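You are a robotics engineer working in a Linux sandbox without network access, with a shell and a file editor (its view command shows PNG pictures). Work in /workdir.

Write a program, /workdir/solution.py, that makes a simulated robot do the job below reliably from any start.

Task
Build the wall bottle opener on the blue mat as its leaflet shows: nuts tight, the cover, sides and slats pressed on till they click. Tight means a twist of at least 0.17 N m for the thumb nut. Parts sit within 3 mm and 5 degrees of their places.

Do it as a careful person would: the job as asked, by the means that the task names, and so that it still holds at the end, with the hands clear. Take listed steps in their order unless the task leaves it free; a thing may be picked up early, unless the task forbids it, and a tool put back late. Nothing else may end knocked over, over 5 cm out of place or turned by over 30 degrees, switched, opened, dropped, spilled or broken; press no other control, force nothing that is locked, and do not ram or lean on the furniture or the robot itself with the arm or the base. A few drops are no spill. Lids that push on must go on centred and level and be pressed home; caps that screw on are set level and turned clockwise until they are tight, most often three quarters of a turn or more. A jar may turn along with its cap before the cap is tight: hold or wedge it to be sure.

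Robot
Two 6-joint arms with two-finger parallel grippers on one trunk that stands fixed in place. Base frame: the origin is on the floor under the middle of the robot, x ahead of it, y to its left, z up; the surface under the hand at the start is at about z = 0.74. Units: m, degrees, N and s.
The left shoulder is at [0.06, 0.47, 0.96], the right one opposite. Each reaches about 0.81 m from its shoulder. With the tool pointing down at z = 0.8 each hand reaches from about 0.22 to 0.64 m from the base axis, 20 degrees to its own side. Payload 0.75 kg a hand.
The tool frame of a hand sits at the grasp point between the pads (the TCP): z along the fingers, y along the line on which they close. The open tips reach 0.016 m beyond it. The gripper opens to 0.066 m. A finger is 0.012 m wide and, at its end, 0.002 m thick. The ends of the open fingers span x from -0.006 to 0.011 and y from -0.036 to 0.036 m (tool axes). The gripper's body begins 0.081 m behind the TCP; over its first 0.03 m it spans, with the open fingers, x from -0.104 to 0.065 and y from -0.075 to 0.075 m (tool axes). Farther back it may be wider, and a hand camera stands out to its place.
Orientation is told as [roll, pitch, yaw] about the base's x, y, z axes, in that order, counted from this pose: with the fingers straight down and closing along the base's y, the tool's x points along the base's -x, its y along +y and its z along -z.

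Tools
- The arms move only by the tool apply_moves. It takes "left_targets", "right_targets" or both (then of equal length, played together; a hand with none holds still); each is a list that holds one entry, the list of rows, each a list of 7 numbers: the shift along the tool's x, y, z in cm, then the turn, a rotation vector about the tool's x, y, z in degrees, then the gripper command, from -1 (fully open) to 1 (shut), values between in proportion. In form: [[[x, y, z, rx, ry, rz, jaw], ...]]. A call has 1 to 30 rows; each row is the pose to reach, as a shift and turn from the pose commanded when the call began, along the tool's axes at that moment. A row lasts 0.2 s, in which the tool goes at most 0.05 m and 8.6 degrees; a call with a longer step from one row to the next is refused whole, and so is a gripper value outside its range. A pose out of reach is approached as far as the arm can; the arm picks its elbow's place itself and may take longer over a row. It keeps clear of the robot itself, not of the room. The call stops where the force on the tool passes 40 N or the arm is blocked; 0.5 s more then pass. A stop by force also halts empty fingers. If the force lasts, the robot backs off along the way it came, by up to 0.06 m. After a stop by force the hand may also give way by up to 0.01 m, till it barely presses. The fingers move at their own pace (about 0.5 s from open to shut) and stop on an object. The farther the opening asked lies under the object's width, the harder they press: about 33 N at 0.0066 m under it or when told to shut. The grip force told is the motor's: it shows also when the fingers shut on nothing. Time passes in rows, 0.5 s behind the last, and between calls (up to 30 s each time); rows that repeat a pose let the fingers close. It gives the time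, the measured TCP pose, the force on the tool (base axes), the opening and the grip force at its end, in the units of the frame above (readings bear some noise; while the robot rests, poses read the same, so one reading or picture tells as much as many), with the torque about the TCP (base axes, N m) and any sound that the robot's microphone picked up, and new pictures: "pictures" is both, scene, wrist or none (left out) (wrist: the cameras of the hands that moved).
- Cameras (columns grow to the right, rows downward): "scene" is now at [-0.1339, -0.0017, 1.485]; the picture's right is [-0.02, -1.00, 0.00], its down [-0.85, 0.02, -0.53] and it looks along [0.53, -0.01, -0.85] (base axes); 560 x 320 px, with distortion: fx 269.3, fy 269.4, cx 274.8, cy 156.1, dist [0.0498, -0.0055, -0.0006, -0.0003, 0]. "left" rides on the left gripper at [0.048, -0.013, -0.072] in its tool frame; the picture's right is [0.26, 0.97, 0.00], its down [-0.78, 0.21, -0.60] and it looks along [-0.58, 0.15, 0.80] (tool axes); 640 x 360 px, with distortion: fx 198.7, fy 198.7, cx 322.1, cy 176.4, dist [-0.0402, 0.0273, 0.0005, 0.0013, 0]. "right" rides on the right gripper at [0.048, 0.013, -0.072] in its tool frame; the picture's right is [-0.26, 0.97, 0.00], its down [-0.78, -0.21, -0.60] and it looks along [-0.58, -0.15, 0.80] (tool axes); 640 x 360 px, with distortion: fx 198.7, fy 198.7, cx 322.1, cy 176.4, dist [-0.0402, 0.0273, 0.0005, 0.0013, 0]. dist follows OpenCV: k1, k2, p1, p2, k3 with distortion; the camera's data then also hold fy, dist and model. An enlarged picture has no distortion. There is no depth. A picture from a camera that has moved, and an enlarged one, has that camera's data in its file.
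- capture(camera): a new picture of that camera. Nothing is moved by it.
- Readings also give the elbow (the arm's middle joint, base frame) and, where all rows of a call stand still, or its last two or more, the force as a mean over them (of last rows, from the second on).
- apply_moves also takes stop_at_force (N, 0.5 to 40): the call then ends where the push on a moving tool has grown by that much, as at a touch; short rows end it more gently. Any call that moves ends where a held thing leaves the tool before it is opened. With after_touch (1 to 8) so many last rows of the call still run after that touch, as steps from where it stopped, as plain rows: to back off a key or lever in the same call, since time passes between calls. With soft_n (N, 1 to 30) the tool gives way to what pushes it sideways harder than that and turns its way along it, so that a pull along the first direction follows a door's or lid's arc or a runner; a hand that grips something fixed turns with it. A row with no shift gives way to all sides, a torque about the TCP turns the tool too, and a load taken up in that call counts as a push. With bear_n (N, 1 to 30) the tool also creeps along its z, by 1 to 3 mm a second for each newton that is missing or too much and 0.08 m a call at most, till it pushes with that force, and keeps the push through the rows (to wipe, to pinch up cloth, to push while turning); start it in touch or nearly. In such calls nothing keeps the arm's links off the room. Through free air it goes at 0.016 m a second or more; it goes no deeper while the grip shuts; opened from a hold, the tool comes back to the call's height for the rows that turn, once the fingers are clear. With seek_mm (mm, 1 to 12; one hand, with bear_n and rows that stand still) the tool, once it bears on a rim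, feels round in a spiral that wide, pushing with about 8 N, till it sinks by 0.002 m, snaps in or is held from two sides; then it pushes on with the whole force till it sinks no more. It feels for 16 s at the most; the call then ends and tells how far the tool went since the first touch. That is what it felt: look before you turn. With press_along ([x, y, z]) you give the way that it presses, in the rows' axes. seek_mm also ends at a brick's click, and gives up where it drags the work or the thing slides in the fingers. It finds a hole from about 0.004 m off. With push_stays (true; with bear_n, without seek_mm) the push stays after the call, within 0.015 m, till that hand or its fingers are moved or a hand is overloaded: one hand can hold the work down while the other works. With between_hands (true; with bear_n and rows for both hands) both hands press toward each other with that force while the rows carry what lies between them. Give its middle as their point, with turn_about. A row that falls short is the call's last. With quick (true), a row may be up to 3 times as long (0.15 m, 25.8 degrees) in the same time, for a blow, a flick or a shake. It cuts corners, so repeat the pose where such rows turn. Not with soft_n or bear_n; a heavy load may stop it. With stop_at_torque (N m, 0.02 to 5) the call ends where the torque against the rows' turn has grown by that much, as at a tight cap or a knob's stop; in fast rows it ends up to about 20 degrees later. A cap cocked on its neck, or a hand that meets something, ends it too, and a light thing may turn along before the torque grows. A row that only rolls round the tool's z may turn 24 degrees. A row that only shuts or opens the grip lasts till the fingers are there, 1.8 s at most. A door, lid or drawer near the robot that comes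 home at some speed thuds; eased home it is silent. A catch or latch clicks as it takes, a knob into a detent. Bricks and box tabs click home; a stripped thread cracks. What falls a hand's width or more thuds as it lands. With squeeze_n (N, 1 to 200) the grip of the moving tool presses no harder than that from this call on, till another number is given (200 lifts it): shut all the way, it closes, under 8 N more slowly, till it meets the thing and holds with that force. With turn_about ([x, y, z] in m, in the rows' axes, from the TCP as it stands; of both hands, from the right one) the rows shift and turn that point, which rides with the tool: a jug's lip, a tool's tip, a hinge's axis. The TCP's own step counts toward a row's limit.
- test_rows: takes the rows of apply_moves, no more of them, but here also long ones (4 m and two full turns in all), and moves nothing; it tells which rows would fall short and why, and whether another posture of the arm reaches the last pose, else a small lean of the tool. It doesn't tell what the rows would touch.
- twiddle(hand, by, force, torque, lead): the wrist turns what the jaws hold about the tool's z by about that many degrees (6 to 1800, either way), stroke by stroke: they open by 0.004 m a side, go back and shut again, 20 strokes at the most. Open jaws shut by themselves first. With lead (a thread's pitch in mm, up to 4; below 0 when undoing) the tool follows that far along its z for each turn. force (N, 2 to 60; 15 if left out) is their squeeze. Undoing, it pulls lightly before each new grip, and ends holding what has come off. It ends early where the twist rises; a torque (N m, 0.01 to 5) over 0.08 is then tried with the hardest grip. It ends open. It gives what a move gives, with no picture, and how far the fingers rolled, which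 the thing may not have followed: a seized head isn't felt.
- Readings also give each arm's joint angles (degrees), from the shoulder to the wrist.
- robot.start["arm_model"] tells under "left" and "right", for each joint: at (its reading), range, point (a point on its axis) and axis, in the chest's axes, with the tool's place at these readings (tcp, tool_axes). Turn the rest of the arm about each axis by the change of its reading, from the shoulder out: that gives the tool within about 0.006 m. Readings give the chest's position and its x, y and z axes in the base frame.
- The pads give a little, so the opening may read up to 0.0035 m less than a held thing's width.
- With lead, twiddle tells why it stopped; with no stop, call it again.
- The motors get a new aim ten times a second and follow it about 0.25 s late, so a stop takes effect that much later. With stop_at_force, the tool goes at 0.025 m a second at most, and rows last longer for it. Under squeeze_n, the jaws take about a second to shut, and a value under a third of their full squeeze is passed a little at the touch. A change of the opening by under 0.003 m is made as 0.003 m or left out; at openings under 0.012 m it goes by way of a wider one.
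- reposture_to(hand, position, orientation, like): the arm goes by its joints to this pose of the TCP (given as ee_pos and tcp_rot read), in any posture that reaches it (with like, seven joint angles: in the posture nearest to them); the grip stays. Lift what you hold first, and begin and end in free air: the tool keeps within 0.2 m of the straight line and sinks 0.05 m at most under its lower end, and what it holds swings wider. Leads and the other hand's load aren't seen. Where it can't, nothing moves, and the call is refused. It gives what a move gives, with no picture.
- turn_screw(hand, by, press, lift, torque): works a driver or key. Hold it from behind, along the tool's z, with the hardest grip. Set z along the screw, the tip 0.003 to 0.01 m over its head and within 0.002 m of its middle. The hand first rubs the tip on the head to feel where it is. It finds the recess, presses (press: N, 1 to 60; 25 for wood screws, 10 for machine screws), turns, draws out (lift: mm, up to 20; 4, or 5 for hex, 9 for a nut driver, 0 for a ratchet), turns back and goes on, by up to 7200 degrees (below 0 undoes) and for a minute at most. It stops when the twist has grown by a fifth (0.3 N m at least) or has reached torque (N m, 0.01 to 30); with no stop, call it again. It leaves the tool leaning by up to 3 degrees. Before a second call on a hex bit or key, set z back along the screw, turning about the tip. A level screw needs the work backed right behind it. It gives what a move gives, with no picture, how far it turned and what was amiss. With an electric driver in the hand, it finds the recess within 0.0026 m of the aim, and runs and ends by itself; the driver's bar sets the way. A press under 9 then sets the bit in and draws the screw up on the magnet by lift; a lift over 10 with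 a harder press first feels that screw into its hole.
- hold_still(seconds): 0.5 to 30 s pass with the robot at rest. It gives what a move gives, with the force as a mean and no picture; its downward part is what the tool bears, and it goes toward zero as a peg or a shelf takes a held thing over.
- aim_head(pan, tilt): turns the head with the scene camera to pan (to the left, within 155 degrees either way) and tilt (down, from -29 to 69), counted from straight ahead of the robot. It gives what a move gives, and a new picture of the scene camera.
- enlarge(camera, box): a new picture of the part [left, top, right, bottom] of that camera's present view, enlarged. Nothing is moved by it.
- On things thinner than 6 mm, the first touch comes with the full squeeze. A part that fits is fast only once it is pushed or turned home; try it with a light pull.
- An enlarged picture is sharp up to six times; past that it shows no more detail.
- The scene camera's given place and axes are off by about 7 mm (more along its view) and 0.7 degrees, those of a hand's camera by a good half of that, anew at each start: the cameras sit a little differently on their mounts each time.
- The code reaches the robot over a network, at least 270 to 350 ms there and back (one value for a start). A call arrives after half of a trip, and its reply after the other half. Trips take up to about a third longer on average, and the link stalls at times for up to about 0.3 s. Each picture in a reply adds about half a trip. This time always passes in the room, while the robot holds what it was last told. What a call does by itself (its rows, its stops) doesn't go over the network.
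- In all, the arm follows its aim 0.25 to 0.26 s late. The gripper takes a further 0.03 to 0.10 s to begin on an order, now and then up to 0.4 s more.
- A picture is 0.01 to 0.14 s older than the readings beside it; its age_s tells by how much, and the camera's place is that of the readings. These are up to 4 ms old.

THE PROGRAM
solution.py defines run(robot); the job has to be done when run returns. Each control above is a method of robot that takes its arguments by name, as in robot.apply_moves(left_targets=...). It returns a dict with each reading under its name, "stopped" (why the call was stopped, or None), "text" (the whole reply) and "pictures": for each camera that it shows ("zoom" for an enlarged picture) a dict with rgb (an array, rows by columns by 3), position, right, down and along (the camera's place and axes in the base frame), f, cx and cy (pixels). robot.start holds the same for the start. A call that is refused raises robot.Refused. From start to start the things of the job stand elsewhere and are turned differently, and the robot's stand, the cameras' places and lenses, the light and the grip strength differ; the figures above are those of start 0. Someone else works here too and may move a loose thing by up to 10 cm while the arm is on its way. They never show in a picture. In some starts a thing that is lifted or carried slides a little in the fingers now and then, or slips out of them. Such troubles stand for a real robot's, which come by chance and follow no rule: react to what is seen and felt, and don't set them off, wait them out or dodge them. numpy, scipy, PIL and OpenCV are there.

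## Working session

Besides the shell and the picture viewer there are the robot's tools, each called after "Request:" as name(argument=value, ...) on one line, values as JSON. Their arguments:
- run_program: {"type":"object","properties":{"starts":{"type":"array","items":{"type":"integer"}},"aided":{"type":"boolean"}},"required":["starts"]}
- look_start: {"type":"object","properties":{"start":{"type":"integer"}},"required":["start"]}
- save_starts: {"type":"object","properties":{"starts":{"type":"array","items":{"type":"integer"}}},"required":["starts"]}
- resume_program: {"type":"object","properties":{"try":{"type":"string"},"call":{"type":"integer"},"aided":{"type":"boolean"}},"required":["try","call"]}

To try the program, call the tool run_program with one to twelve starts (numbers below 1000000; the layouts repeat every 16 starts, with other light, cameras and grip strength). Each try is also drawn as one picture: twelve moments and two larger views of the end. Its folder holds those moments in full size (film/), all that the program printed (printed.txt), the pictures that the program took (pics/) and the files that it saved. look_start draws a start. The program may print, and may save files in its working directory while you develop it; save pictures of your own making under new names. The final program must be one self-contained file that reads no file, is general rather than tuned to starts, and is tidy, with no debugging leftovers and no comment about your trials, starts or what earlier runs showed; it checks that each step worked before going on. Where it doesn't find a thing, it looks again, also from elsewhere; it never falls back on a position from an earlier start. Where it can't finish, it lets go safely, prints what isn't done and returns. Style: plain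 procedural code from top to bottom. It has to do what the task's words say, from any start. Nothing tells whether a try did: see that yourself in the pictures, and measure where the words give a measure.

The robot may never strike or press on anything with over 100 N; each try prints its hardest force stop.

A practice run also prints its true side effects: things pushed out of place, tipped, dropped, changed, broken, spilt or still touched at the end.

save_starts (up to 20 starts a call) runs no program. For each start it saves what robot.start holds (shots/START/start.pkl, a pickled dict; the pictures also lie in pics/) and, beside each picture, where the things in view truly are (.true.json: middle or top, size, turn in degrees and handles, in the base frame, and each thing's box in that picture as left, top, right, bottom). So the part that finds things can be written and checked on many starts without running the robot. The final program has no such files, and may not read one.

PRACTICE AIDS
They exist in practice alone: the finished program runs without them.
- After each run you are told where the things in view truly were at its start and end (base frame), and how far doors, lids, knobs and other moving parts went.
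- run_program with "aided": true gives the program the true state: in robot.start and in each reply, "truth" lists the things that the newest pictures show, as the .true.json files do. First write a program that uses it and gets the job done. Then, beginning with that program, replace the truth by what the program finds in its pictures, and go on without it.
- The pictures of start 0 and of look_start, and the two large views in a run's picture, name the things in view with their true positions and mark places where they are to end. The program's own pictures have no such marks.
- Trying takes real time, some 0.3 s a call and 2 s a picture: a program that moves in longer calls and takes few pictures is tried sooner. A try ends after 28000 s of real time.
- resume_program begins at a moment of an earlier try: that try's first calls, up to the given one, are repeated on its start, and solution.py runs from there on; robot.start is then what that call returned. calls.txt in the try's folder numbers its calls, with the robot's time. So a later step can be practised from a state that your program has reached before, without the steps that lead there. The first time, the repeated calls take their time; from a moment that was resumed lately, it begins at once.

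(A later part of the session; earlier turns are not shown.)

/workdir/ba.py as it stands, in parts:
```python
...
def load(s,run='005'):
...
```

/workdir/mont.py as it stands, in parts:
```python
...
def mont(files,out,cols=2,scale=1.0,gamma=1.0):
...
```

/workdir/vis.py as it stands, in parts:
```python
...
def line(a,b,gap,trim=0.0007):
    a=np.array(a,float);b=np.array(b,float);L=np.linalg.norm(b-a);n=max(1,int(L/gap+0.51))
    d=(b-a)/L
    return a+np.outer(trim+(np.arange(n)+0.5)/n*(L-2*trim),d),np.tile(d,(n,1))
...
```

```bash
cd /workdir; ls; wc -l *.py; cat kin.py; cat dev.py
```

```text
__pycache__
ba.pkl
ba.py
ba2.py
dev.py
err.py
kin.py
mont.py
pics
runs
shots
solution.py
src
start0
v
vis.py
   92 ba.py
   60 ba2.py
   27 dev.py
   31 err.py
   34 kin.py
   17 mont.py
   35 solution.py
  115 vis.py
  411 total
import numpy as np
from scipy.spatial.transform import Rotation
DOWN=np.diag([-1.,1.,-1.])
SHOULDER={'left':np.array([0.06,0.47,0.96]),'right':np.array([0.06,-0.47,0.96])}
UPPER=np.array([0.05955,0,0.3]); FORE=0.3; HAND=0.19974
FLANGE=np.array([[0,0,1.],[0,1,0],[-1,0,0]])
def rot_x(a): c,s=np.cos(a),np.sin(a); return np.array([[1,0,0],[0,c,-s],[0,s,c]])
def rot_y(a): c,s=np.cos(a),np.sin(a); return np.array([[c,0,s],[0,1,0],[-s,0,c]])
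def rot_z(a): c,s=np.cos(a),np.sin(a); return np.array([[c,-s,0],[s,c,0],[0,0,1]])
def pose(R=np.eye(3),p=(0,0,0)):
    T=np.eye(4);T[:3,:3]=R;T[:3,3]=p;return T
def inv(T): return pose(T[:3,:3].T,-T[:3,:3].T@T[:3,3])
def rpy2R(a): return Rotation.from_euler('xyz',a,degrees=True).as_matrix()@DOWN
def R2rpy(R): return Rotation.from_matrix(R@DOWN).as_euler('xyz',degrees=True)
def rv(R): return Rotation.from_matrix(R).as_rotvec()
def vr(v): return Rotation.from_rotvec(v).as_matrix()
def chain(hand,q):
    R1=rot_z(q[0]);R2=R1@rot_y(q[1]);R3=R2@rot_y(q[2]-np.pi/2);R4=R3@rot_x(q[3]);R5=R4@rot_y(q[4]);R6=R5@rot_x(q[5])
    s=SHOULDER[hand];e=s+R2@UPPER;w=e+R3[:,0]*FORE
    return pose(R6@FLANGE,w+R6[:,0]*HAND),np.array([s,s,e,w,w,w]),np.array([R1[:,2],R1[:,1],R1[:,1],R3[:,0],R4[:,1],R5[:,0]])
def fk(hand,q): return chain(hand,q)[0]
def jac(hand,q):
    T,P,A=chain(hand,q)
    return np.vstack([np.cross(A,T[:3,3]-P).T,A.T])
def ik(hand,T):
    w=T[:3,3]-HAND*T[:3,2]-SHOULDER[hand]
    L=np.hypot(UPPER[0],UPPER[2]);d=np.linalg.norm(w)
    if d>L+FORE-1e-4: return None
    q1=np.arctan2(w[1],w[0]);a=np.arctan2(np.hypot(w[0],w[1]),w[2])
    up=a-np.arccos((L*L+d*d-FORE**2)/(2*L*d));fo=a+np.arccos((FORE**2+d*d-L*L)/(2*FORE*d))
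    q2=up-np.arctan2(UPPER[0],UPPER[2]);q3=fo-q2
    M=(rot_z(q1)@rot_y(fo-np.pi/2)).T@T[:3,:3]@FLANGE.T
    return np.array([q1,q2,q3,np.arctan2(M[1,0],-M[2,0]),np.arccos(np.clip(M[0,0],-1,1)),np.arctan2(M[0,1],M[0,2])])
def read(r,h): return pose(rpy2R(r[h+'_tcp_rot']),r[h+'_ee_pos'])
from kin import *
import pickle,time
np.set_printoptions(precision=2,suppress=True,linewidth=200)
def lean_pose(p,az,lean,flip=False):
    a=np.array([np.cos(np.radians(az)),np.sin(np.radians(az)),0]);t=np.radians(lean)
    z=-(np.sin(t)*a+np.cos(t)*np.array([0,0,1.]));x=np.cos(t)*a-np.sin(t)*np.array([0,0,1.])
    if flip:x=-x
    return pose(np.column_stack([x,np.cross(z,x),z]),p)
S={'cmd':{},'jaw':{'left':-1,'right':-1},'log':[]}
def log(tag,r,h=None):
    e={k:v for k,v in r.items() if k not in('text',)}
    e['tag']=tag;e['hand']=h;e['cmd']={k:v.copy() for k,v in S['cmd'].items()}
    S['log'].append(e)
def save(): pickle.dump(S['log'],open('log.pkl','wb'))
def rep(robot,h,T):
    r=robot.reposture_to(hand=h,position=list(T[:3,3]),orientation=list(R2rpy(T[:3,:3])))
    S['cmd'][h]=T.copy();log('rep',r,h);return r
def go(robot,h,T,jaw=None,step=0.03,astep=7,hold=0,tag='go',**k):
    if jaw is not None:S['jaw'][h]=jaw
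    D=inv(S['cmd'][h])@T;v=np.degrees(rv(D[:3,:3]))
    n=int(min(30-hold,max(1,np.ceil(np.linalg.norm(D[:3,3])/step),np.ceil(np.linalg.norm(v)/astep))))
    rows=[list(np.r_[D[:3,3]*100*(i+1)/n,v*(i+1)/n,S['jaw'][h]]) for i in range(n)]
    rows+=[rows[-1]]*hold
    r=robot.apply_moves(**{h+'_targets':[rows]},**k)
    S['cmd'][h]=T.copy();log(tag,r,h);return r
def zoom(robot,h,box,tag='zoom'):
    r=robot.enlarge(camera=h,box=box);log(tag,r,h);return r
```

```bash
cd /workdir; cat vis.py; cat ba.py
```

```text
from kin import *
import cv2
from scipy.spatial import ConvexHull
cv2.setNumThreads(1)
MM=1e-3
def apply(T,P): return P@T[:3,:3].T+T[:3,3]
def flat(x,y,z,yaw): return pose(rot_z(yaw),(x,y,z))
def yaw_of(T): return np.arctan2(T[1,0],T[0,0])
def twisted(T,c,d):
    R=vr(d[3:]); return pose(R@T[:3,:3],c+R@(T[:3,3]-c)+d[:3])
def view_of(pic):
    return {'T':pose(np.column_stack([pic['right'],pic['down'],pic['along']]),pic['position']),
            'f':np.array([pic['f'],pic.get('fy',pic['f'])]),'c':np.array([pic['cx'],pic['cy']]),
            'dist':np.asarray(pic.get('dist',np.zeros(5))),'rgb':pic['rgb'],'img':cv2.GaussianBlur(pic['rgb'].astype(np.float32),(0,0),0.7)}
def project(view,T,P):
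    Q=(P-T[:3,3])@T[:3,:3]
    z=np.maximum(Q[...,2],1e-4); x=np.clip(Q[...,0]/z,-2.2,2.2); y=np.clip(Q[...,1]/z,-2.2,2.2)
    k1,k2,p1,p2,k3=view['dist']; r=x*x+y*y; s=1+r*(k1+r*(k2+r*k3))
    return np.stack([x*s+2*p1*x*y+p2*(r+2*x*x),y*s+p1*(r+2*y*y)+2*p2*x*y],-1)*view['f']+view['c'],Q[...,2]
def line(a,b,gap,trim=0.0007):
    a=np.array(a,float);b=np.array(b,float);L=np.linalg.norm(b-a);n=max(1,int(L/gap+0.51))
    d=(b-a)/L
    return a+np.outer(trim+(np.arange(n)+0.5)/n*(L-2*trim),d),np.tile(d,(n,1))
def circle(x,y,z,r,gap):
    n=max(12,int(2*np.pi*r/gap+0.51));a=(np.arange(n)+0.5)*2*np.pi/n;c,s=np.cos(a),np.sin(a)
    return np.column_stack([x+r*c,y+r*s,np.full(n,z)]),np.column_stack([-s,c,0*a])
def outline(shape,eye,gap=0.002):
    """points, tangents, facing flag"""
    out=[]
    def add(PD,ok): out.append((PD[0],PD[1],np.broadcast_to(ok,len(PD[0]))))
    for prim in shape:
        k=prim[0];v=np.array(prim[1:],float)*MM
        if k in('box','pit','sheet'):
            lo,hi=v[0::2],v[1::2]
            front=[(eye[i]<lo[i],eye[i]>hi[i]) for i in range(3)]
            for i in range(3):
                j,l=(i+1)%3,(i+2)%3
                for a in (0,1):
                    for b in (0,1):
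                        p=lo.copy();p[j]=(lo,hi)[a][j];p[l]=(lo,hi)[b][l];q=p.copy();q[i]=hi[i]
                        if k=='box': add(line(p,q,gap),front[j][a] or front[l][b])
                        elif i<2 and p[2]==hi[2]: add(line(p,q,gap),front[2][1])
        elif k=='rod':
            x,y,r,z0,z1,ch=v
            e=eye[:2]-(x,y);d=np.linalg.norm(e);a0=np.arctan2(e[1],e[0]);da=np.arccos(min(1,r/d))
            for s in(-1,1):
                px,py=x+r*np.cos(a0+s*da),y+r*np.sin(a0+s*da)
                add(line((px,py,z0),(px,py,z1-ch),gap),d>r*1.3)
            for z,rr,top in((z1-ch,r,0),(z1,r-ch,1),(z0,r,2)):
                P,D=circle(x,y,z,rr,gap*0.7)
                nrm=np.column_stack([D[:,1],-D[:,0],0*D[:,0]]);w=eye-P
                side=(nrm*w).sum(1)>0;bevel=(nrm*w).sum(1)+w[:,2]>0;up=w[:,2]>0
                add((P,D),((bevel&~side)|(side&~bevel)|((ch==0)&side),(up&~bevel)&(ch>0),side)[top])
        elif k=='hole':
            add(circle(v[0],v[1],v[3],v[2],gap*0.7),eye[2]>v[3])
    return [np.concatenate(a) for a in zip(*out)]
def planes(shape,grow=0):
    out=[]
    for prim in shape:
        k=prim[0];v=np.array(prim[1:],float)*MM
        if k in('box','block'): out.append(np.column_stack([np.vstack([np.eye(3),-np.eye(3)]),np.r_[-v[1::2],v[0::2]]-grow]))
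        elif k=='rod':
            a=np.arange(14)*2*np.pi/14;N=np.column_stack([np.cos(a),np.sin(a),0*a])
            out.append(np.vstack([np.column_stack([N,-N[:,:2]@v[:2]-v[2]*0.975-grow]),[0,0,1,-v[4]+v[5]-grow],[0,0,-1,v[3]-grow]]))
    return out
def hidden(P,eye,T,solids):
    Ti=inv(T);e=apply(Ti,eye);d=apply(Ti,P)-e;res=np.zeros(len(P),bool)
    for E in solids:
        a=E[:,:3]@e+E[:,3];b=d@E[:,:3].T
        b[np.abs(b)<1e-12]=1e-12
        t=-a/b
        res|=np.maximum(np.where(b<0,t,0).max(1),0)<np.minimum(np.where(b>0,t,1).min(1),1)
    return res
def profiles(view,uv,n,K):
    s=np.arange(-K-1,K+2);t=np.column_stack([-n[:,1],n[:,0]]);acc=0
    for o in(-1.3,0,1.3):
        m=(uv[:,None]+s[None,:,None]*n[:,None]+o*t[:,None]).astype(np.float32)
        acc=acc+cv2.remap(view['img'],m,None,cv2.INTER_LINEAR,borderMode=cv2.BORDER_REPLICATE)
    acc/=3
    g=np.linalg.norm(acc[:,2:]-acc[:,:-2],axis=2)/2
    return g,acc[:,1:-1]
def candidates(view,uv,n,K):
    g,col=profiles(view,uv,n,K+1)
    a,b,c=g[:,:-2],g[:,1:-1],g[:,2:]
    rel=b/(col[:,1:-1].mean(2)+30)
    peak=(b>a)&(b>=c)
    pos=np.arange(-K,K+1)+0.5*(a-c)/np.minimum(a-2*b+c,-1e-6)*peak
    return pos,np.where(peak,rel,0)
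def motion(view,Tc,P,c,B):
    """pixel motion of P per unit of each column of B (twists about c)"""
    Q=(P-Tc[:3,3])@Tc[:3,:3]
    V=B[:3].T[None]+np.cross(B[3:].T[None],(P-c)[:,None])
    V=V@Tc[:3,:3]
    return (V[...,:2]-V[...,2:]*(Q[:,:2]/Q[:,2:])[:,None])/Q[:,2,None,None]*view['f']
def edge_maps(view):
    if 'maps' not in view:
        im=view['img'];gx=cv2.Sobel(im,-1,1,0)/8;gy=cv2.Sobel(im,-1,0,1)/8;lum=im.mean(2)+30
        xx,xy,yy=(gx*gx).sum(2),(gx*gy).sum(2),(gy*gy).sum(2)
        mag=np.sqrt(xx+yy)/lum;w=mag**2/(mag**2+0.05**2);ang=0.5*np.arctan2(2*xy,xx-yy)
        view['maps']=np.stack([w*np.exp((np.cos(2*(ang-k*np.pi/12))-1)*6) for k in range(12)]).astype(np.float32)
    return view['maps']
def cem(view,uv,n,J,rounds=((5,1500),(3,600),(1.5,400)),prior=0.004,seed=0):
    rng=np.random.default_rng(seed);maps=edge_maps(view);H,W=maps.shape[1:]
    k=np.round(np.arctan2(n[:,1],n[:,0])/(np.pi/12)).astype(int)%12
    m=J.shape[1];mean=np.zeros(m);L=np.eye(m)*1.2
    for blur,cnt in rounds:
        key=('blur',blur)
        if key not in view: view[key]=np.stack([cv2.GaussianBlur(a,(0,0),blur) for a in maps])*blur
        for rep in range(2):
            X=mean+rng.standard_normal((cnt,m))@L.T;X[0]=mean
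            U=uv[None]+(X@J.transpose(1,0,2).reshape(m,-1)).reshape(cnt,-1,2)
            sc=view[key][k,np.clip(U[...,1]+.5,0,H-1).astype(int),np.clip(U[...,0]+.5,0,W-1).astype(int)].mean(1)-prior*(X*X).sum(1)
            o=np.argsort(-sc)[:max(12,cnt//40)];mean=X[o[:6]].mean(0) if rep else X[o[0]]
            d=X[o]-mean;L=np.linalg.cholesky(d.T@d/len(o)+1e-4*np.eye(m))
    return mean
from vis import *
import pickle,sys
np.set_printoptions(precision=2,suppress=True,linewidth=200)
D=dict(bt=20,g0=78,g1=138.6,gv0=37,gv1=49.6,e0=143.3,e1=152,ev=36.6,ru=16,rr=13.5,rh=27,ri=11,s1=-135,s2=-45,sr=3,mx=180,my=75,
 ph=45,pr=3.4,ot=6,oh=45,orr=3.4,st=52,sp=30,spr=3,lh=43,lr=3.4,nb=7,nr=12,nbr=7,nh=3,tx0=-262,tx1=-96,ty0=-205,ty1=220,tz=2)
def models(d):
    g=lambda k:d[k]
    return {'board':[('box',-165,165,-56,56,0,g('bt')),('pit',g('g0'),g('g1'),g('gv0'),g('gv1'),0,g('bt')),('pit',g('g0'),g('g1'),-g('gv1'),-g('gv0'),0,g('bt')),('pit',g('e0'),g('e1'),-g('ev'),g('ev'),0,g('bt')),
        ('rod',g('ru'),0,g('rr'),g('bt'),g('rh'),0.8),('hole',g('ru'),0,g('ri'),g('rh')-0.5),('rod',g('s1'),0,g('sr'),g('bt'),49,1),('rod',g('s2'),0,g('sr'),g('bt'),49,1)],
    'mat':[('sheet',-g('my'),g('my'),-g('mx'),g('mx'),0,2)],
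    'tray':[('sheet',g('tx0'),g('tx1'),g('ty0'),g('ty1'),0,g('tz'))],
    'plinth':[('box',-64,64,-26,26,0,10),('hole',-g('ph'),0,g('pr'),10),('hole',g('ph'),0,g('pr'),10)],
    'opener':[('box',-58,58,-21,21,0,g('ot')),('hole',-g('oh'),0,g('orr'),g('ot')),('hole',g('oh'),0,g('orr'),g('ot')),('block',-22,8,-17,17,6,19),('block',19,25,-14,14,6,14)],
    'bottom':[('box',-36,36,-4,4,0,49)],
    'side':[('box',-48,48,-6,6,12,g('st')),('rod',-g('sp'),0,g('spr'),g('st'),61,1),('rod',g('sp'),0,g('spr'),g('st'),61,1)],
    'slat':[('box',-17,17,-54,54,0,10),('hole',0,-g('lh'),g('lr'),10),('hole',0,g('lh'),g('lr'),10)],
    'nut':[('rod',0,0,g('nr'),g('nb'),21,0),('hole',0,0,g('nh'),21),('rod',0,0,g('nbr'),0,g('nb'),0)],
    'slug':[('rod',0,0,10,0,20,1)],'cover':[('rod',0,0,18,0,26,1)],
    'rack':[('block',-240,-107,-48,48,0,18)]}
r=np.radians
W0=[('board',.535,.04,.742,-90),('mat',.535,.04,.74,0),('tray',.535,.04,.74,0),('rack',.535,.04,.74,0),('plinth',.32,.185,.752,-90),('bottom',.413,.04,.747,-90),('side',.313,.04,.747,-90),('side',.363,.04,.747,-90)]
WS={0:W0+[('opener',.394,.184,.752,-89),('slat',.358,-.044,.752,-86),('slat',.36,-.14,.752,-90),('cover',.601,-.193,.74,0),('slug',.259,.128,.74,0),('nut',.525,.255,.74,0),('nut',.631,.213,.74,0)],
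   14:W0+[('opener',.395,.173,.752,-103),('slat',.363,-.052,.752,-86),('slat',.359,-.105,.752,-90),('cover',.599,-.174,.74,0),('slug',.355,-.197,.74,0),('nut',.503,.261,.74,0),('nut',.68,.319,.74,0)]}
def finger_mask(view,hand):
    polys=[[(265,145),(272,168),(228,365),(-20,365),(-20,245),(110,215),(190,180),(250,145)],[(390,105),(470,108),(660,112),(660,365),(530,365),(392,135)]]
    m=np.zeros((360,640),np.uint8)
    for p in polys:
        p=np.array(p)
        if hand=='left':p[:,0]=644-p[:,0]
        cv2.fillPoly(m,[p],1)
    return cv2.dilate(m,np.ones((25,25)))
def samples(view,Tc,things,M,gap=0.003,px=5):
    eye=Tc[:3,3];out=[]
    for i,(k,T) in enumerate(things):
        if k=='rack':continue
        P,Dd,ok=outline(M[k],apply(inv(T),eye),gap)
        out.append((apply(T,P[ok]),Dd[ok]@T[:3,:3].T,np.full(ok.sum(),i),np.nonzero(ok)[0]))
    P,Dd,who,idx=[np.concatenate(a) for a in zip(*out)]
    uv,z=project(view,Tc,P);H,Wd=view['img'].shape[:2]
    t=project(view,Tc,P+Dd*1e-4)[0]-uv;tl=np.linalg.norm(t,axis=1)
    ok=(z>0.02)&(uv[:,0]>4)&(uv[:,0]<Wd-5)&(uv[:,1]>4)&(uv[:,1]<H-5)
    ok&=(idx*0.618%1)<tl*gap/1e-4/px
    if 'hand' in view:
        q=(uv-view['c'])/view['f']*198.7+(322,176)
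        ok&=view['mask'][np.clip(q[:,1],0,359).astype(int),np.clip(q[:,0],0,639).astype(int)]==0
    P,Dd,who,idx,uv,t,tl=[a[ok] for a in(P,Dd,who,idx,uv,t,tl)]
    hid=np.zeros(len(P),bool)
    for i,(k,T) in enumerate(things):
        hid|=hidden(P,eye,T,planes(M[k],-0.0003))
    n=np.column_stack([t[:,1],-t[:,0]])/tl[:,None]
    return [a[~hid] for a in(P,who,idx,uv,n)]
def match(pos,rel,pred,sig):
    sc=rel**2/(rel**2+0.04**2)*np.exp(-0.5*((pos-pred[:,None])/sig)**2)
    j=sc.argmax(1);i=np.arange(len(j));return pos[i,j],sc[i,j]
def fitcam(view,Tc,things,M,B,c,coarse=True):
    if coarse:
        P,who,idx,uv,n=samples(view,Tc,things,M,px=10)
        if len(P)<20:return Tc,0,0
        x=cem(view,uv,n,-motion(view,Tc,P,c,B),rounds=((8,2500),(5,1500),(3,600),(1.5,400)),prior=0.001);Tc=twisted(Tc,c,B@x)
    for K,sigs in((12,(6,5,4,3)),(8,(3,2.5,2)),(4,(1.5,1,1))):
        P,who,idx,uv,n=samples(view,Tc,things,M)
        if len(P)<20:return Tc,0,0
        J=-np.einsum('nkc,nc->nk',motion(view,Tc,P,c,B),n);pos,rel=candidates(view,uv,n,K);x=np.zeros(B.shape[1])
        for s in sigs:
            y,w=match(pos,rel,J@x,s);x=np.linalg.solve(J.T@(J*w[:,None])+np.eye(len(x)),J.T@(w*y))
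        Tc=twisted(Tc,c,B@x)
    return Tc,w.mean(),len(w)
def draw(view,Tc,things,M,sc=1):
    im=cv2.resize(view['rgb'][:,:,::-1],None,fx=sc,fy=sc,interpolation=cv2.INTER_CUBIC)
    P,who,idx,uv,n=samples(view,Tc,things,M,gap=0.002,px=3)
    for u in uv: cv2.circle(im,tuple(np.round(((u+.5)*sc-.5)*16).astype(int)),8,(0,255,0),-1,cv2.LINE_AA,4)
    return im
def load(s,run='005'):
    L=pickle.load(open(f'runs/{run}_start{s}/log.pkl','rb'));V=[]
    for e in L[1:]:
        for c,p in e.get('pictures',{}).items():
            v=view_of(p);v['e']=e;v['cam']=c;h=e['hand']
            U,_,Vt=np.linalg.svd(v['T'][:3,:3]);v['T'][:3,:3]=U@Vt
            if h in('left','right'):v['hand']=h;v['mask']=finger_mask(v,h)
            V.append(v)
    return V
def setup(s,run='005'):
    V=load(s,run);mount={}
    for h in('left','right'):
        A=[inv(read(v['e'],h))@v['T'] for v in V if v['cam']==h]
        mount[h]=pose(Rotation.from_matrix([a[:3,:3] for a in A]).mean().as_matrix(),np.mean([a[:3,3] for a in A],0))
    for v in V:
        if 'hand' in v:
            h=v['hand'];v['tool']=v['T']@inv(mount[h]);v['q']=ik(h,v['tool'])
            v['B']=np.hstack([jac(h,v['q'])*r([.5,.7,.7,1,1,1]),np.diag([.004]*3+[.05]*3)]);v['piv']=v['tool'][:3,3]
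        else: v['B']=np.diag([.006]*3+[.01]*3);v['piv']=v['T'][:3,3]
    return V,mount
```

```bash
cd /workdir; cat ba2.py; cat err.py; cat mont.py; cat solution.py; ls src pics runs shots/0 shots/0/pics start0/pics; ls v | head -80
```

```text
from ba import *
import scipy.sparse as sp, scipy.sparse.linalg as spl
D.update(tx0=-258,tx1=-93,tz=3,st=53)
keys=list(D)
sets={}
for s in(0,14):
    V,mount=setup(s);things=[(k,flat(x,y,z,r(a))) for k,x,y,z,a in WS[s]];M=models(D);keep=[]
    for v in V:
        best=None
        cands=[v['T']]
        if keep and keep[-1].get('hand')==v.get('hand'): cands.append(v['T']@inv(keep[-1]['T'])@keep[-1]['Tc'])
        for T0 in cands:
            res=fitcam(v,T0,things,M,v['B'],v['piv'])
            if best is None or res[1]>best[1]:best=res
        for k in list(v):
            if k=='maps' or isinstance(k,tuple): del v[k]
        v['Tc'],w,n=best
        if w>0.6 and n>120: keep.append(v)
    print(s,len(keep),len(V))
    sets[s]=[keep,things,mount]
for it in range(7):
    M=models(D);Ms=[models({**D,k:D[k]+0.01}) for k in keys]
    col=len(keys);rows=[];Y=[];Wt=[];lay=[]
    for s,(V,things,_) in sets.items():
        oc=col;col+=4*len(things)
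        for v in V:
            Tc=v['Tc'];P,who,idx,uv,n=samples(v,Tc,things,M,gap=0.00301)
            J=np.zeros((len(P),len(keys)));Jo=np.zeros((len(P),4*len(things)))
            for i,(k,T) in enumerate(things):
                m=who==i
                if not m.any():continue
                eye=apply(inv(T),Tc[:3,3])
                for j,Mj in enumerate(Ms):
                    if Mj[k]==M[k]:continue
                    Pj=outline(Mj[k],eye,0.00301)[0]
                    try:J[m,j]=np.clip(((project(v,Tc,apply(T,Pj[idx[m]]))[0]-uv[m])*n[m]).sum(1)/0.01,-20,20)
                    except IndexError:pass
                if k not in('board','tray'):
                    B=np.eye(6)[:,[0,1,2,5]]*[1e-3,1e-3,1e-3*(k in('side','bottom')),0.01]
                    Jo[m,4*i:4*i+4]=np.einsum('nkc,nc->nk',motion(v,Tc,P[m],T[:3,3],B),n[m])
            Jc=-np.einsum('nkc,nc->nk',motion(v,Tc,P,Tc[:3,3],np.diag([.01]*3+[.02]*3)),n)
            pos,rel=candidates(v,uv,n,6);y,w=match(pos,rel,0*n[:,0],[3,2.5,2,1.5,1.2,1,1][it])
            rows.append((J,Jo,oc,Jc,col));Y.append(y);Wt.append(w);lay.append((v,col));col+=6
    H=np.eye(col)*0.5;g=np.zeros(col)
    for (J,Jo,oc,Jc,cc),y,w in zip(rows,Y,Wt):
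        A=np.hstack([J,Jo,Jc]);ix=np.r_[np.arange(len(keys)),oc+np.arange(Jo.shape[1]),cc+np.arange(6)]
        H[np.ix_(ix,ix)]+=A.T@(A*w[:,None]);g[ix]+=A.T@(w*y)
    x=np.linalg.solve(H,g)
    for j,k in enumerate(keys):D[k]+=x[j]
    col=len(keys)
    for s,(V,things,_) in sets.items():
        for i,(k,T) in enumerate(things):
            d=x[col+4*i:col+4*i+4];things[i]=(k,twisted(T,T[:3,3],np.r_[d[:3]*1e-3,0,0,d[3]*0.01]))
        col+=4*len(things)+6*len(V)
    for v,c in lay:v['Tc']=twisted(v['Tc'],v['Tc'][:3,3],x[c:c+6]*([.01]*3+[.02]*3))
    y=np.concatenate(Y);w=np.concatenate(Wt);print(it,w.mean(),np.sqrt((w*y*y).sum()/w.sum()),flush=True)
print({k:round(float(v),2) for k,v in D.items()})
for s,(V,things,_) in sets.items():
    for k,T in things:print(k,T[:3,3]*1e3,round(np.degrees(yaw_of(T)),2))
pickle.dump((D,{s:([{k:v[k] for k in v if k not in('img','mask','e')}|{'e':{a:b for a,b in v['e'].items() if a!='pictures'}} for v in V],th,m) for s,(V,th,m) in sets.items()}),open('ba.pkl','wb'))
from ba import *
from scipy.optimize import least_squares
D,sets=pickle.load(open('ba.pkl','rb'))
def grav(h,q):
    T,P,A=chain(h,q);s,e,w=P[0],P[2],P[3]
    ms=[(0.8,(s+e)/2+(e-s)*0.18,1),(0.75,e+(w-e)*0.55,2),(0.9,w+T[:3,2]*0.1-T[:3,0]*0.01,5)]
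    tau=np.zeros(6)
    for m,c,last in ms:
        for j in range(last+1): tau[j]+=A[j]@np.cross(c-P[j],[0,0,-9.81*m])
    return tau
for s,(V,things,mount) in sets.items():
  for h in('right','left'):
    Vh=[v for v in V if v.get('hand')==h]
    G=np.array([grav(h,v['q']) for v in Vh])
    def pred(x,v,g,mode):
        dq=x[:6]+(x[12:18]*g if mode>0 else 0)
        return fk(h,v['q']+dq)@pose(vr(x[9:12]),x[6:9])@mount[h]
    for mode in(0,1):
        def res(x):
            o=[]
            for v,g in zip(Vh,G):
                T=pred(x,v,g,mode);o.append(np.r_[(v['Tc'][:3,3]-T[:3,3])*1e3,np.degrees(rv(v['Tc'][:3,:3]@T[:3,:3].T))*3])
            return np.r_[np.concatenate(o),x*10]
        x=least_squares(res,np.zeros(18),loss='soft_l1').x;R=res(x)[:-18].reshape(-1,6)/[1,1,1,3,3,3]
        print(s,h,mode,'dq',np.degrees(x[:6]),'mount',x[6:9]*1e3,np.degrees(x[9:12]),'c',np.degrees(x[12:]),'\n    rms',1.48*np.median(np.abs(R),0))
    if s==0:
      for v,g in list(zip(Vh,G)):
        if v['cam']=='zoom':continue
        Tt=v['Tc']@inv(pose(vr(x[9:12]),x[6:9])@mount[h]);q=ik(h,Tt)
        if q is None:continue
        print(np.round(np.degrees(v['q'])),np.degrees(q-v['q']-x[:6]-x[12:]*g),np.degrees(ik(h,v['e']['cmd'][h])-v['q']),g[3:])
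import sys,cv2,numpy as np
def mont(files,out,cols=2,scale=1.0,gamma=1.0):
    ims=[]
    for f in files:
        im=cv2.imread(f) if isinstance(f,str) else f
        if scale!=1: im=cv2.resize(im,None,fx=scale,fy=scale,interpolation=cv2.INTER_CUBIC if scale>1 else cv2.INTER_AREA)
        if gamma!=1: im=(255*(im/255.)**gamma).astype(np.uint8)
        if isinstance(f,str): cv2.putText(im,f.split('/')[-1][:-4],(4,14),0,0.45,(0,255,0),1)
        ims.append(im)
    h=max(i.shape[0] for i in ims);w=max(i.shape[1] for i in ims)
    rows=(len(ims)+cols-1)//cols
    M=np.zeros((rows*h,cols*w,3),np.uint8)
    for k,i in enumerate(ims):
        M[k//cols*h:k//cols*h+i.shape[0],k%cols*w:k%cols*w+i.shape[1]]=i
    cv2.imwrite(out,M)
if __name__=='__main__':
    mont(sys.argv[5:],sys.argv[1],int(sys.argv[2]),float(sys.argv[3]),float(sys.argv[4]))
import sys; sys.path.insert(0,'/workdir')
from dev import *
def run(robot):
    log('start',robot.start)
    rep(robot,'left',lean_pose([0.25,0.35,1.05],180,0))
    rep(robot,'right',lean_pose([0.30,-0.30,1.0],180,0))
    log('head',robot.aim_head(pan=0,tilt=40))
    for h,T in (('right',lean_pose([0.52,-0.05,0.98],200,50)),('left',lean_pose([0.52,0.12,0.98],160,50))):
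        go(robot,h,T)
        for j in (-1,-0.5,0,0.5,1):
            r=go(robot,h,T,jaw=j,hold=3,pictures='wrist',tag='fing');print(h,j,r[h+'_finger_gap'],r[h+'_finger_force'])
            zoom(robot,h,[200,70,440,205],'fingz')
        go(robot,h,lean_pose([0.25,0.35 if h=='left' else -0.3,1.05],180,0),jaw=-1)
    for az,lean,j in ((180,0,-1),(270,0,-1),(270,0,1),(180,50,-1),(180,50,1),(270,60,-1)):
        T=lean_pose([0.30,-0.05,1.0],az,lean)
        r=go(robot,'right',T,jaw=j,hold=2,pictures='scene',tag='body')
        p=r['pictures']['scene'];d=T[:3,3]-T[:3,2]*0.11-p['position'];u=p['cx']+p['f']*(d@p['right'])/(d@p['along']);v=p['cy']+p['f']*(d@p['down'])/(d@p['along'])
        zoom(robot,'scene',[int(u-110),int(v-62),int(u+110),int(v+62)],'bodyz')
    go(robot,'right',lean_pose([0.50,0.0,0.88],270,50),jaw=-1,pictures='wrist',tag='panel')
    go(robot,'right',lean_pose([0.50,0.0,0.88],240,50),jaw=-1,pictures='wrist',tag='panel')
    h='right'
    def show(t,r): print(t,r['clock'],r[h+'_ee_pos'],r[h+'_tcp_rot'],r[h+'_wrist_force'],r.get(h+'_mean force'),r['stopped'],[l for l in r['text'].split('\n') if not l.startswith(('left','right_','chest','head','clock','right joints'))])
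    show('a',go(robot,h,lean_pose([0.52,-0.03,0.83],235,30),jaw=1,hold=1))
    show('b',go(robot,h,lean_pose([0.52,-0.03,0.80],235,30),hold=1))
    show('c',go(robot,h,lean_pose([0.52,-0.03,0.75],235,30),stop_at_force=10))
    z=[[0,0,0,0,0,0,1]]
    show('d',robot.apply_moves(right_targets=[z*3]))
    dn=S['cmd'][h][:3,:3].T@[0,0,-1]
    show('e',robot.apply_moves(right_targets=[z*10],bear_n=10,press_along=list(dn)))
    show('f',robot.apply_moves(right_targets=[z*3]))
    show('e',robot.apply_moves(right_targets=[z*10],bear_n=25,press_along=list(dn)))
    show('f',robot.apply_moves(right_targets=[z*3]))
    for i in range(6): show('g',robot.apply_moves(right_targets=[[list(dn*0.4)+[0,0,0,1]]*2]))
    show('h',robot.apply_moves(right_targets=[[list(-dn*4)+[0,0,0,1]]*2]))
    save()
pics:

runs:
002_start1
003_start10
004_start0
005_start0
005_start14
006_start0

shots/0:
pics
start.pkl

shots/0/pics:
000_left.json
000_left.png
000_left.true.json
000_right.json
000_right.png
000_right.true.json
000_scene.json
000_scene.png
000_scene.true.json

src:

start0/pics:
000_left.json
000_left.png
000_right.json
000_right.png
000_scene.json
000_scene.png
a.png
b.png
```

View /workdir/start0/pics/000_scene.png

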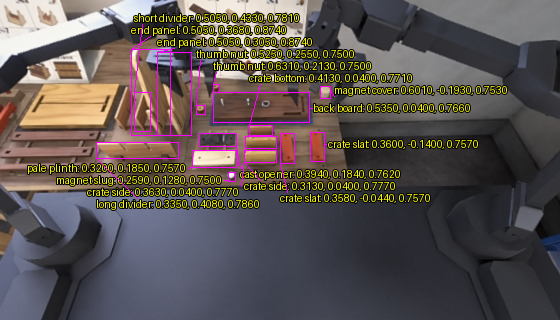

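```bash
cd /workdir; ls runs/005_start0 runs/005_start0/pics | head -40; python3 -c "
import pickle,cv2
from mont import mont
L=pickle.load(open('runs/005_start0/log.pkl','rb'))
ims=[]
for e in L:
    for c,p in e.get('pictures',{}).items():
        if e['hand'] not in('left','right') and c=='zoom': ims.append(p['rgb'][:,:,::-1].copy())
print(len(ims))
mont(ims[:4],'v/a.png',2,1,1)
"
```

```text
runs/005_start0:
calls.txt
film
film.png
log.pkl
pics
printed.txt
solution.py

runs/005_start0/pics:
000_left.json
000_left.png
000_right.json
000_right.png
000_scene.json
000_scene.png
003_scene.json
003_scene.png
004_zoom.json
004_zoom.png
005_zoom.json
005_zoom.png
006_zoom.json
006_zoom.png
007_zoom.json
007_zoom.png
008_zoom.json
008_zoom.png
009_right.json
009_right.png
011_zoom.json
011_zoom.png
012_right.json
012_right.png
013_right.json
013_right.png
015_zoom.json
015_zoom.png
016_right.json
016_right.png
5
```

View /workdir/v/a.png

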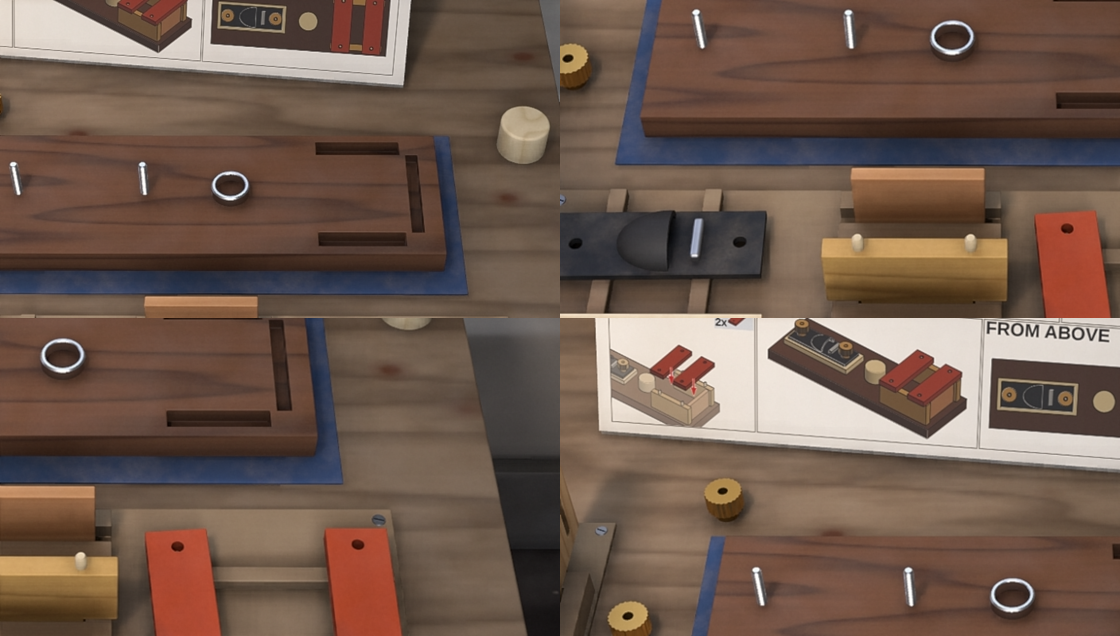

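```bash
cd /workdir; python3 -c "
import pickle,cv2,numpy as np
from mont import mont
L=pickle.load(open('runs/006_start0/log.pkl','rb'))
F=[e for e in L if e['tag']=='fing']
ims=[]
for i in (0,3):
    im=F[i]['pictures']['right']['rgb'][:,:,::-1]
    im=(255*(im/255.)**0.6).astype(np.uint8)
    im=cv2.resize(im,None,fx=2,fy=2,interpolation=cv2.INTER_CUBIC)[120:]
    for x in range(0,1280,100):
        cv2.line(im,(x,0),(x,6),(0,255,0));cv2.putText(im,str(x//2),(x,18),0,0.4,(0,255,0))
    for y in range(200,720,100):
        cv2.line(im,(0,y-120),(6,y-120),(0,255,0));cv2.putText(im,str(y//2),(8,y-120),0,0.4,(0,255,0))
    ims.append(im)
mont(ims,'v/a.png',1,1,1)
"
```

```text
(no output)
```

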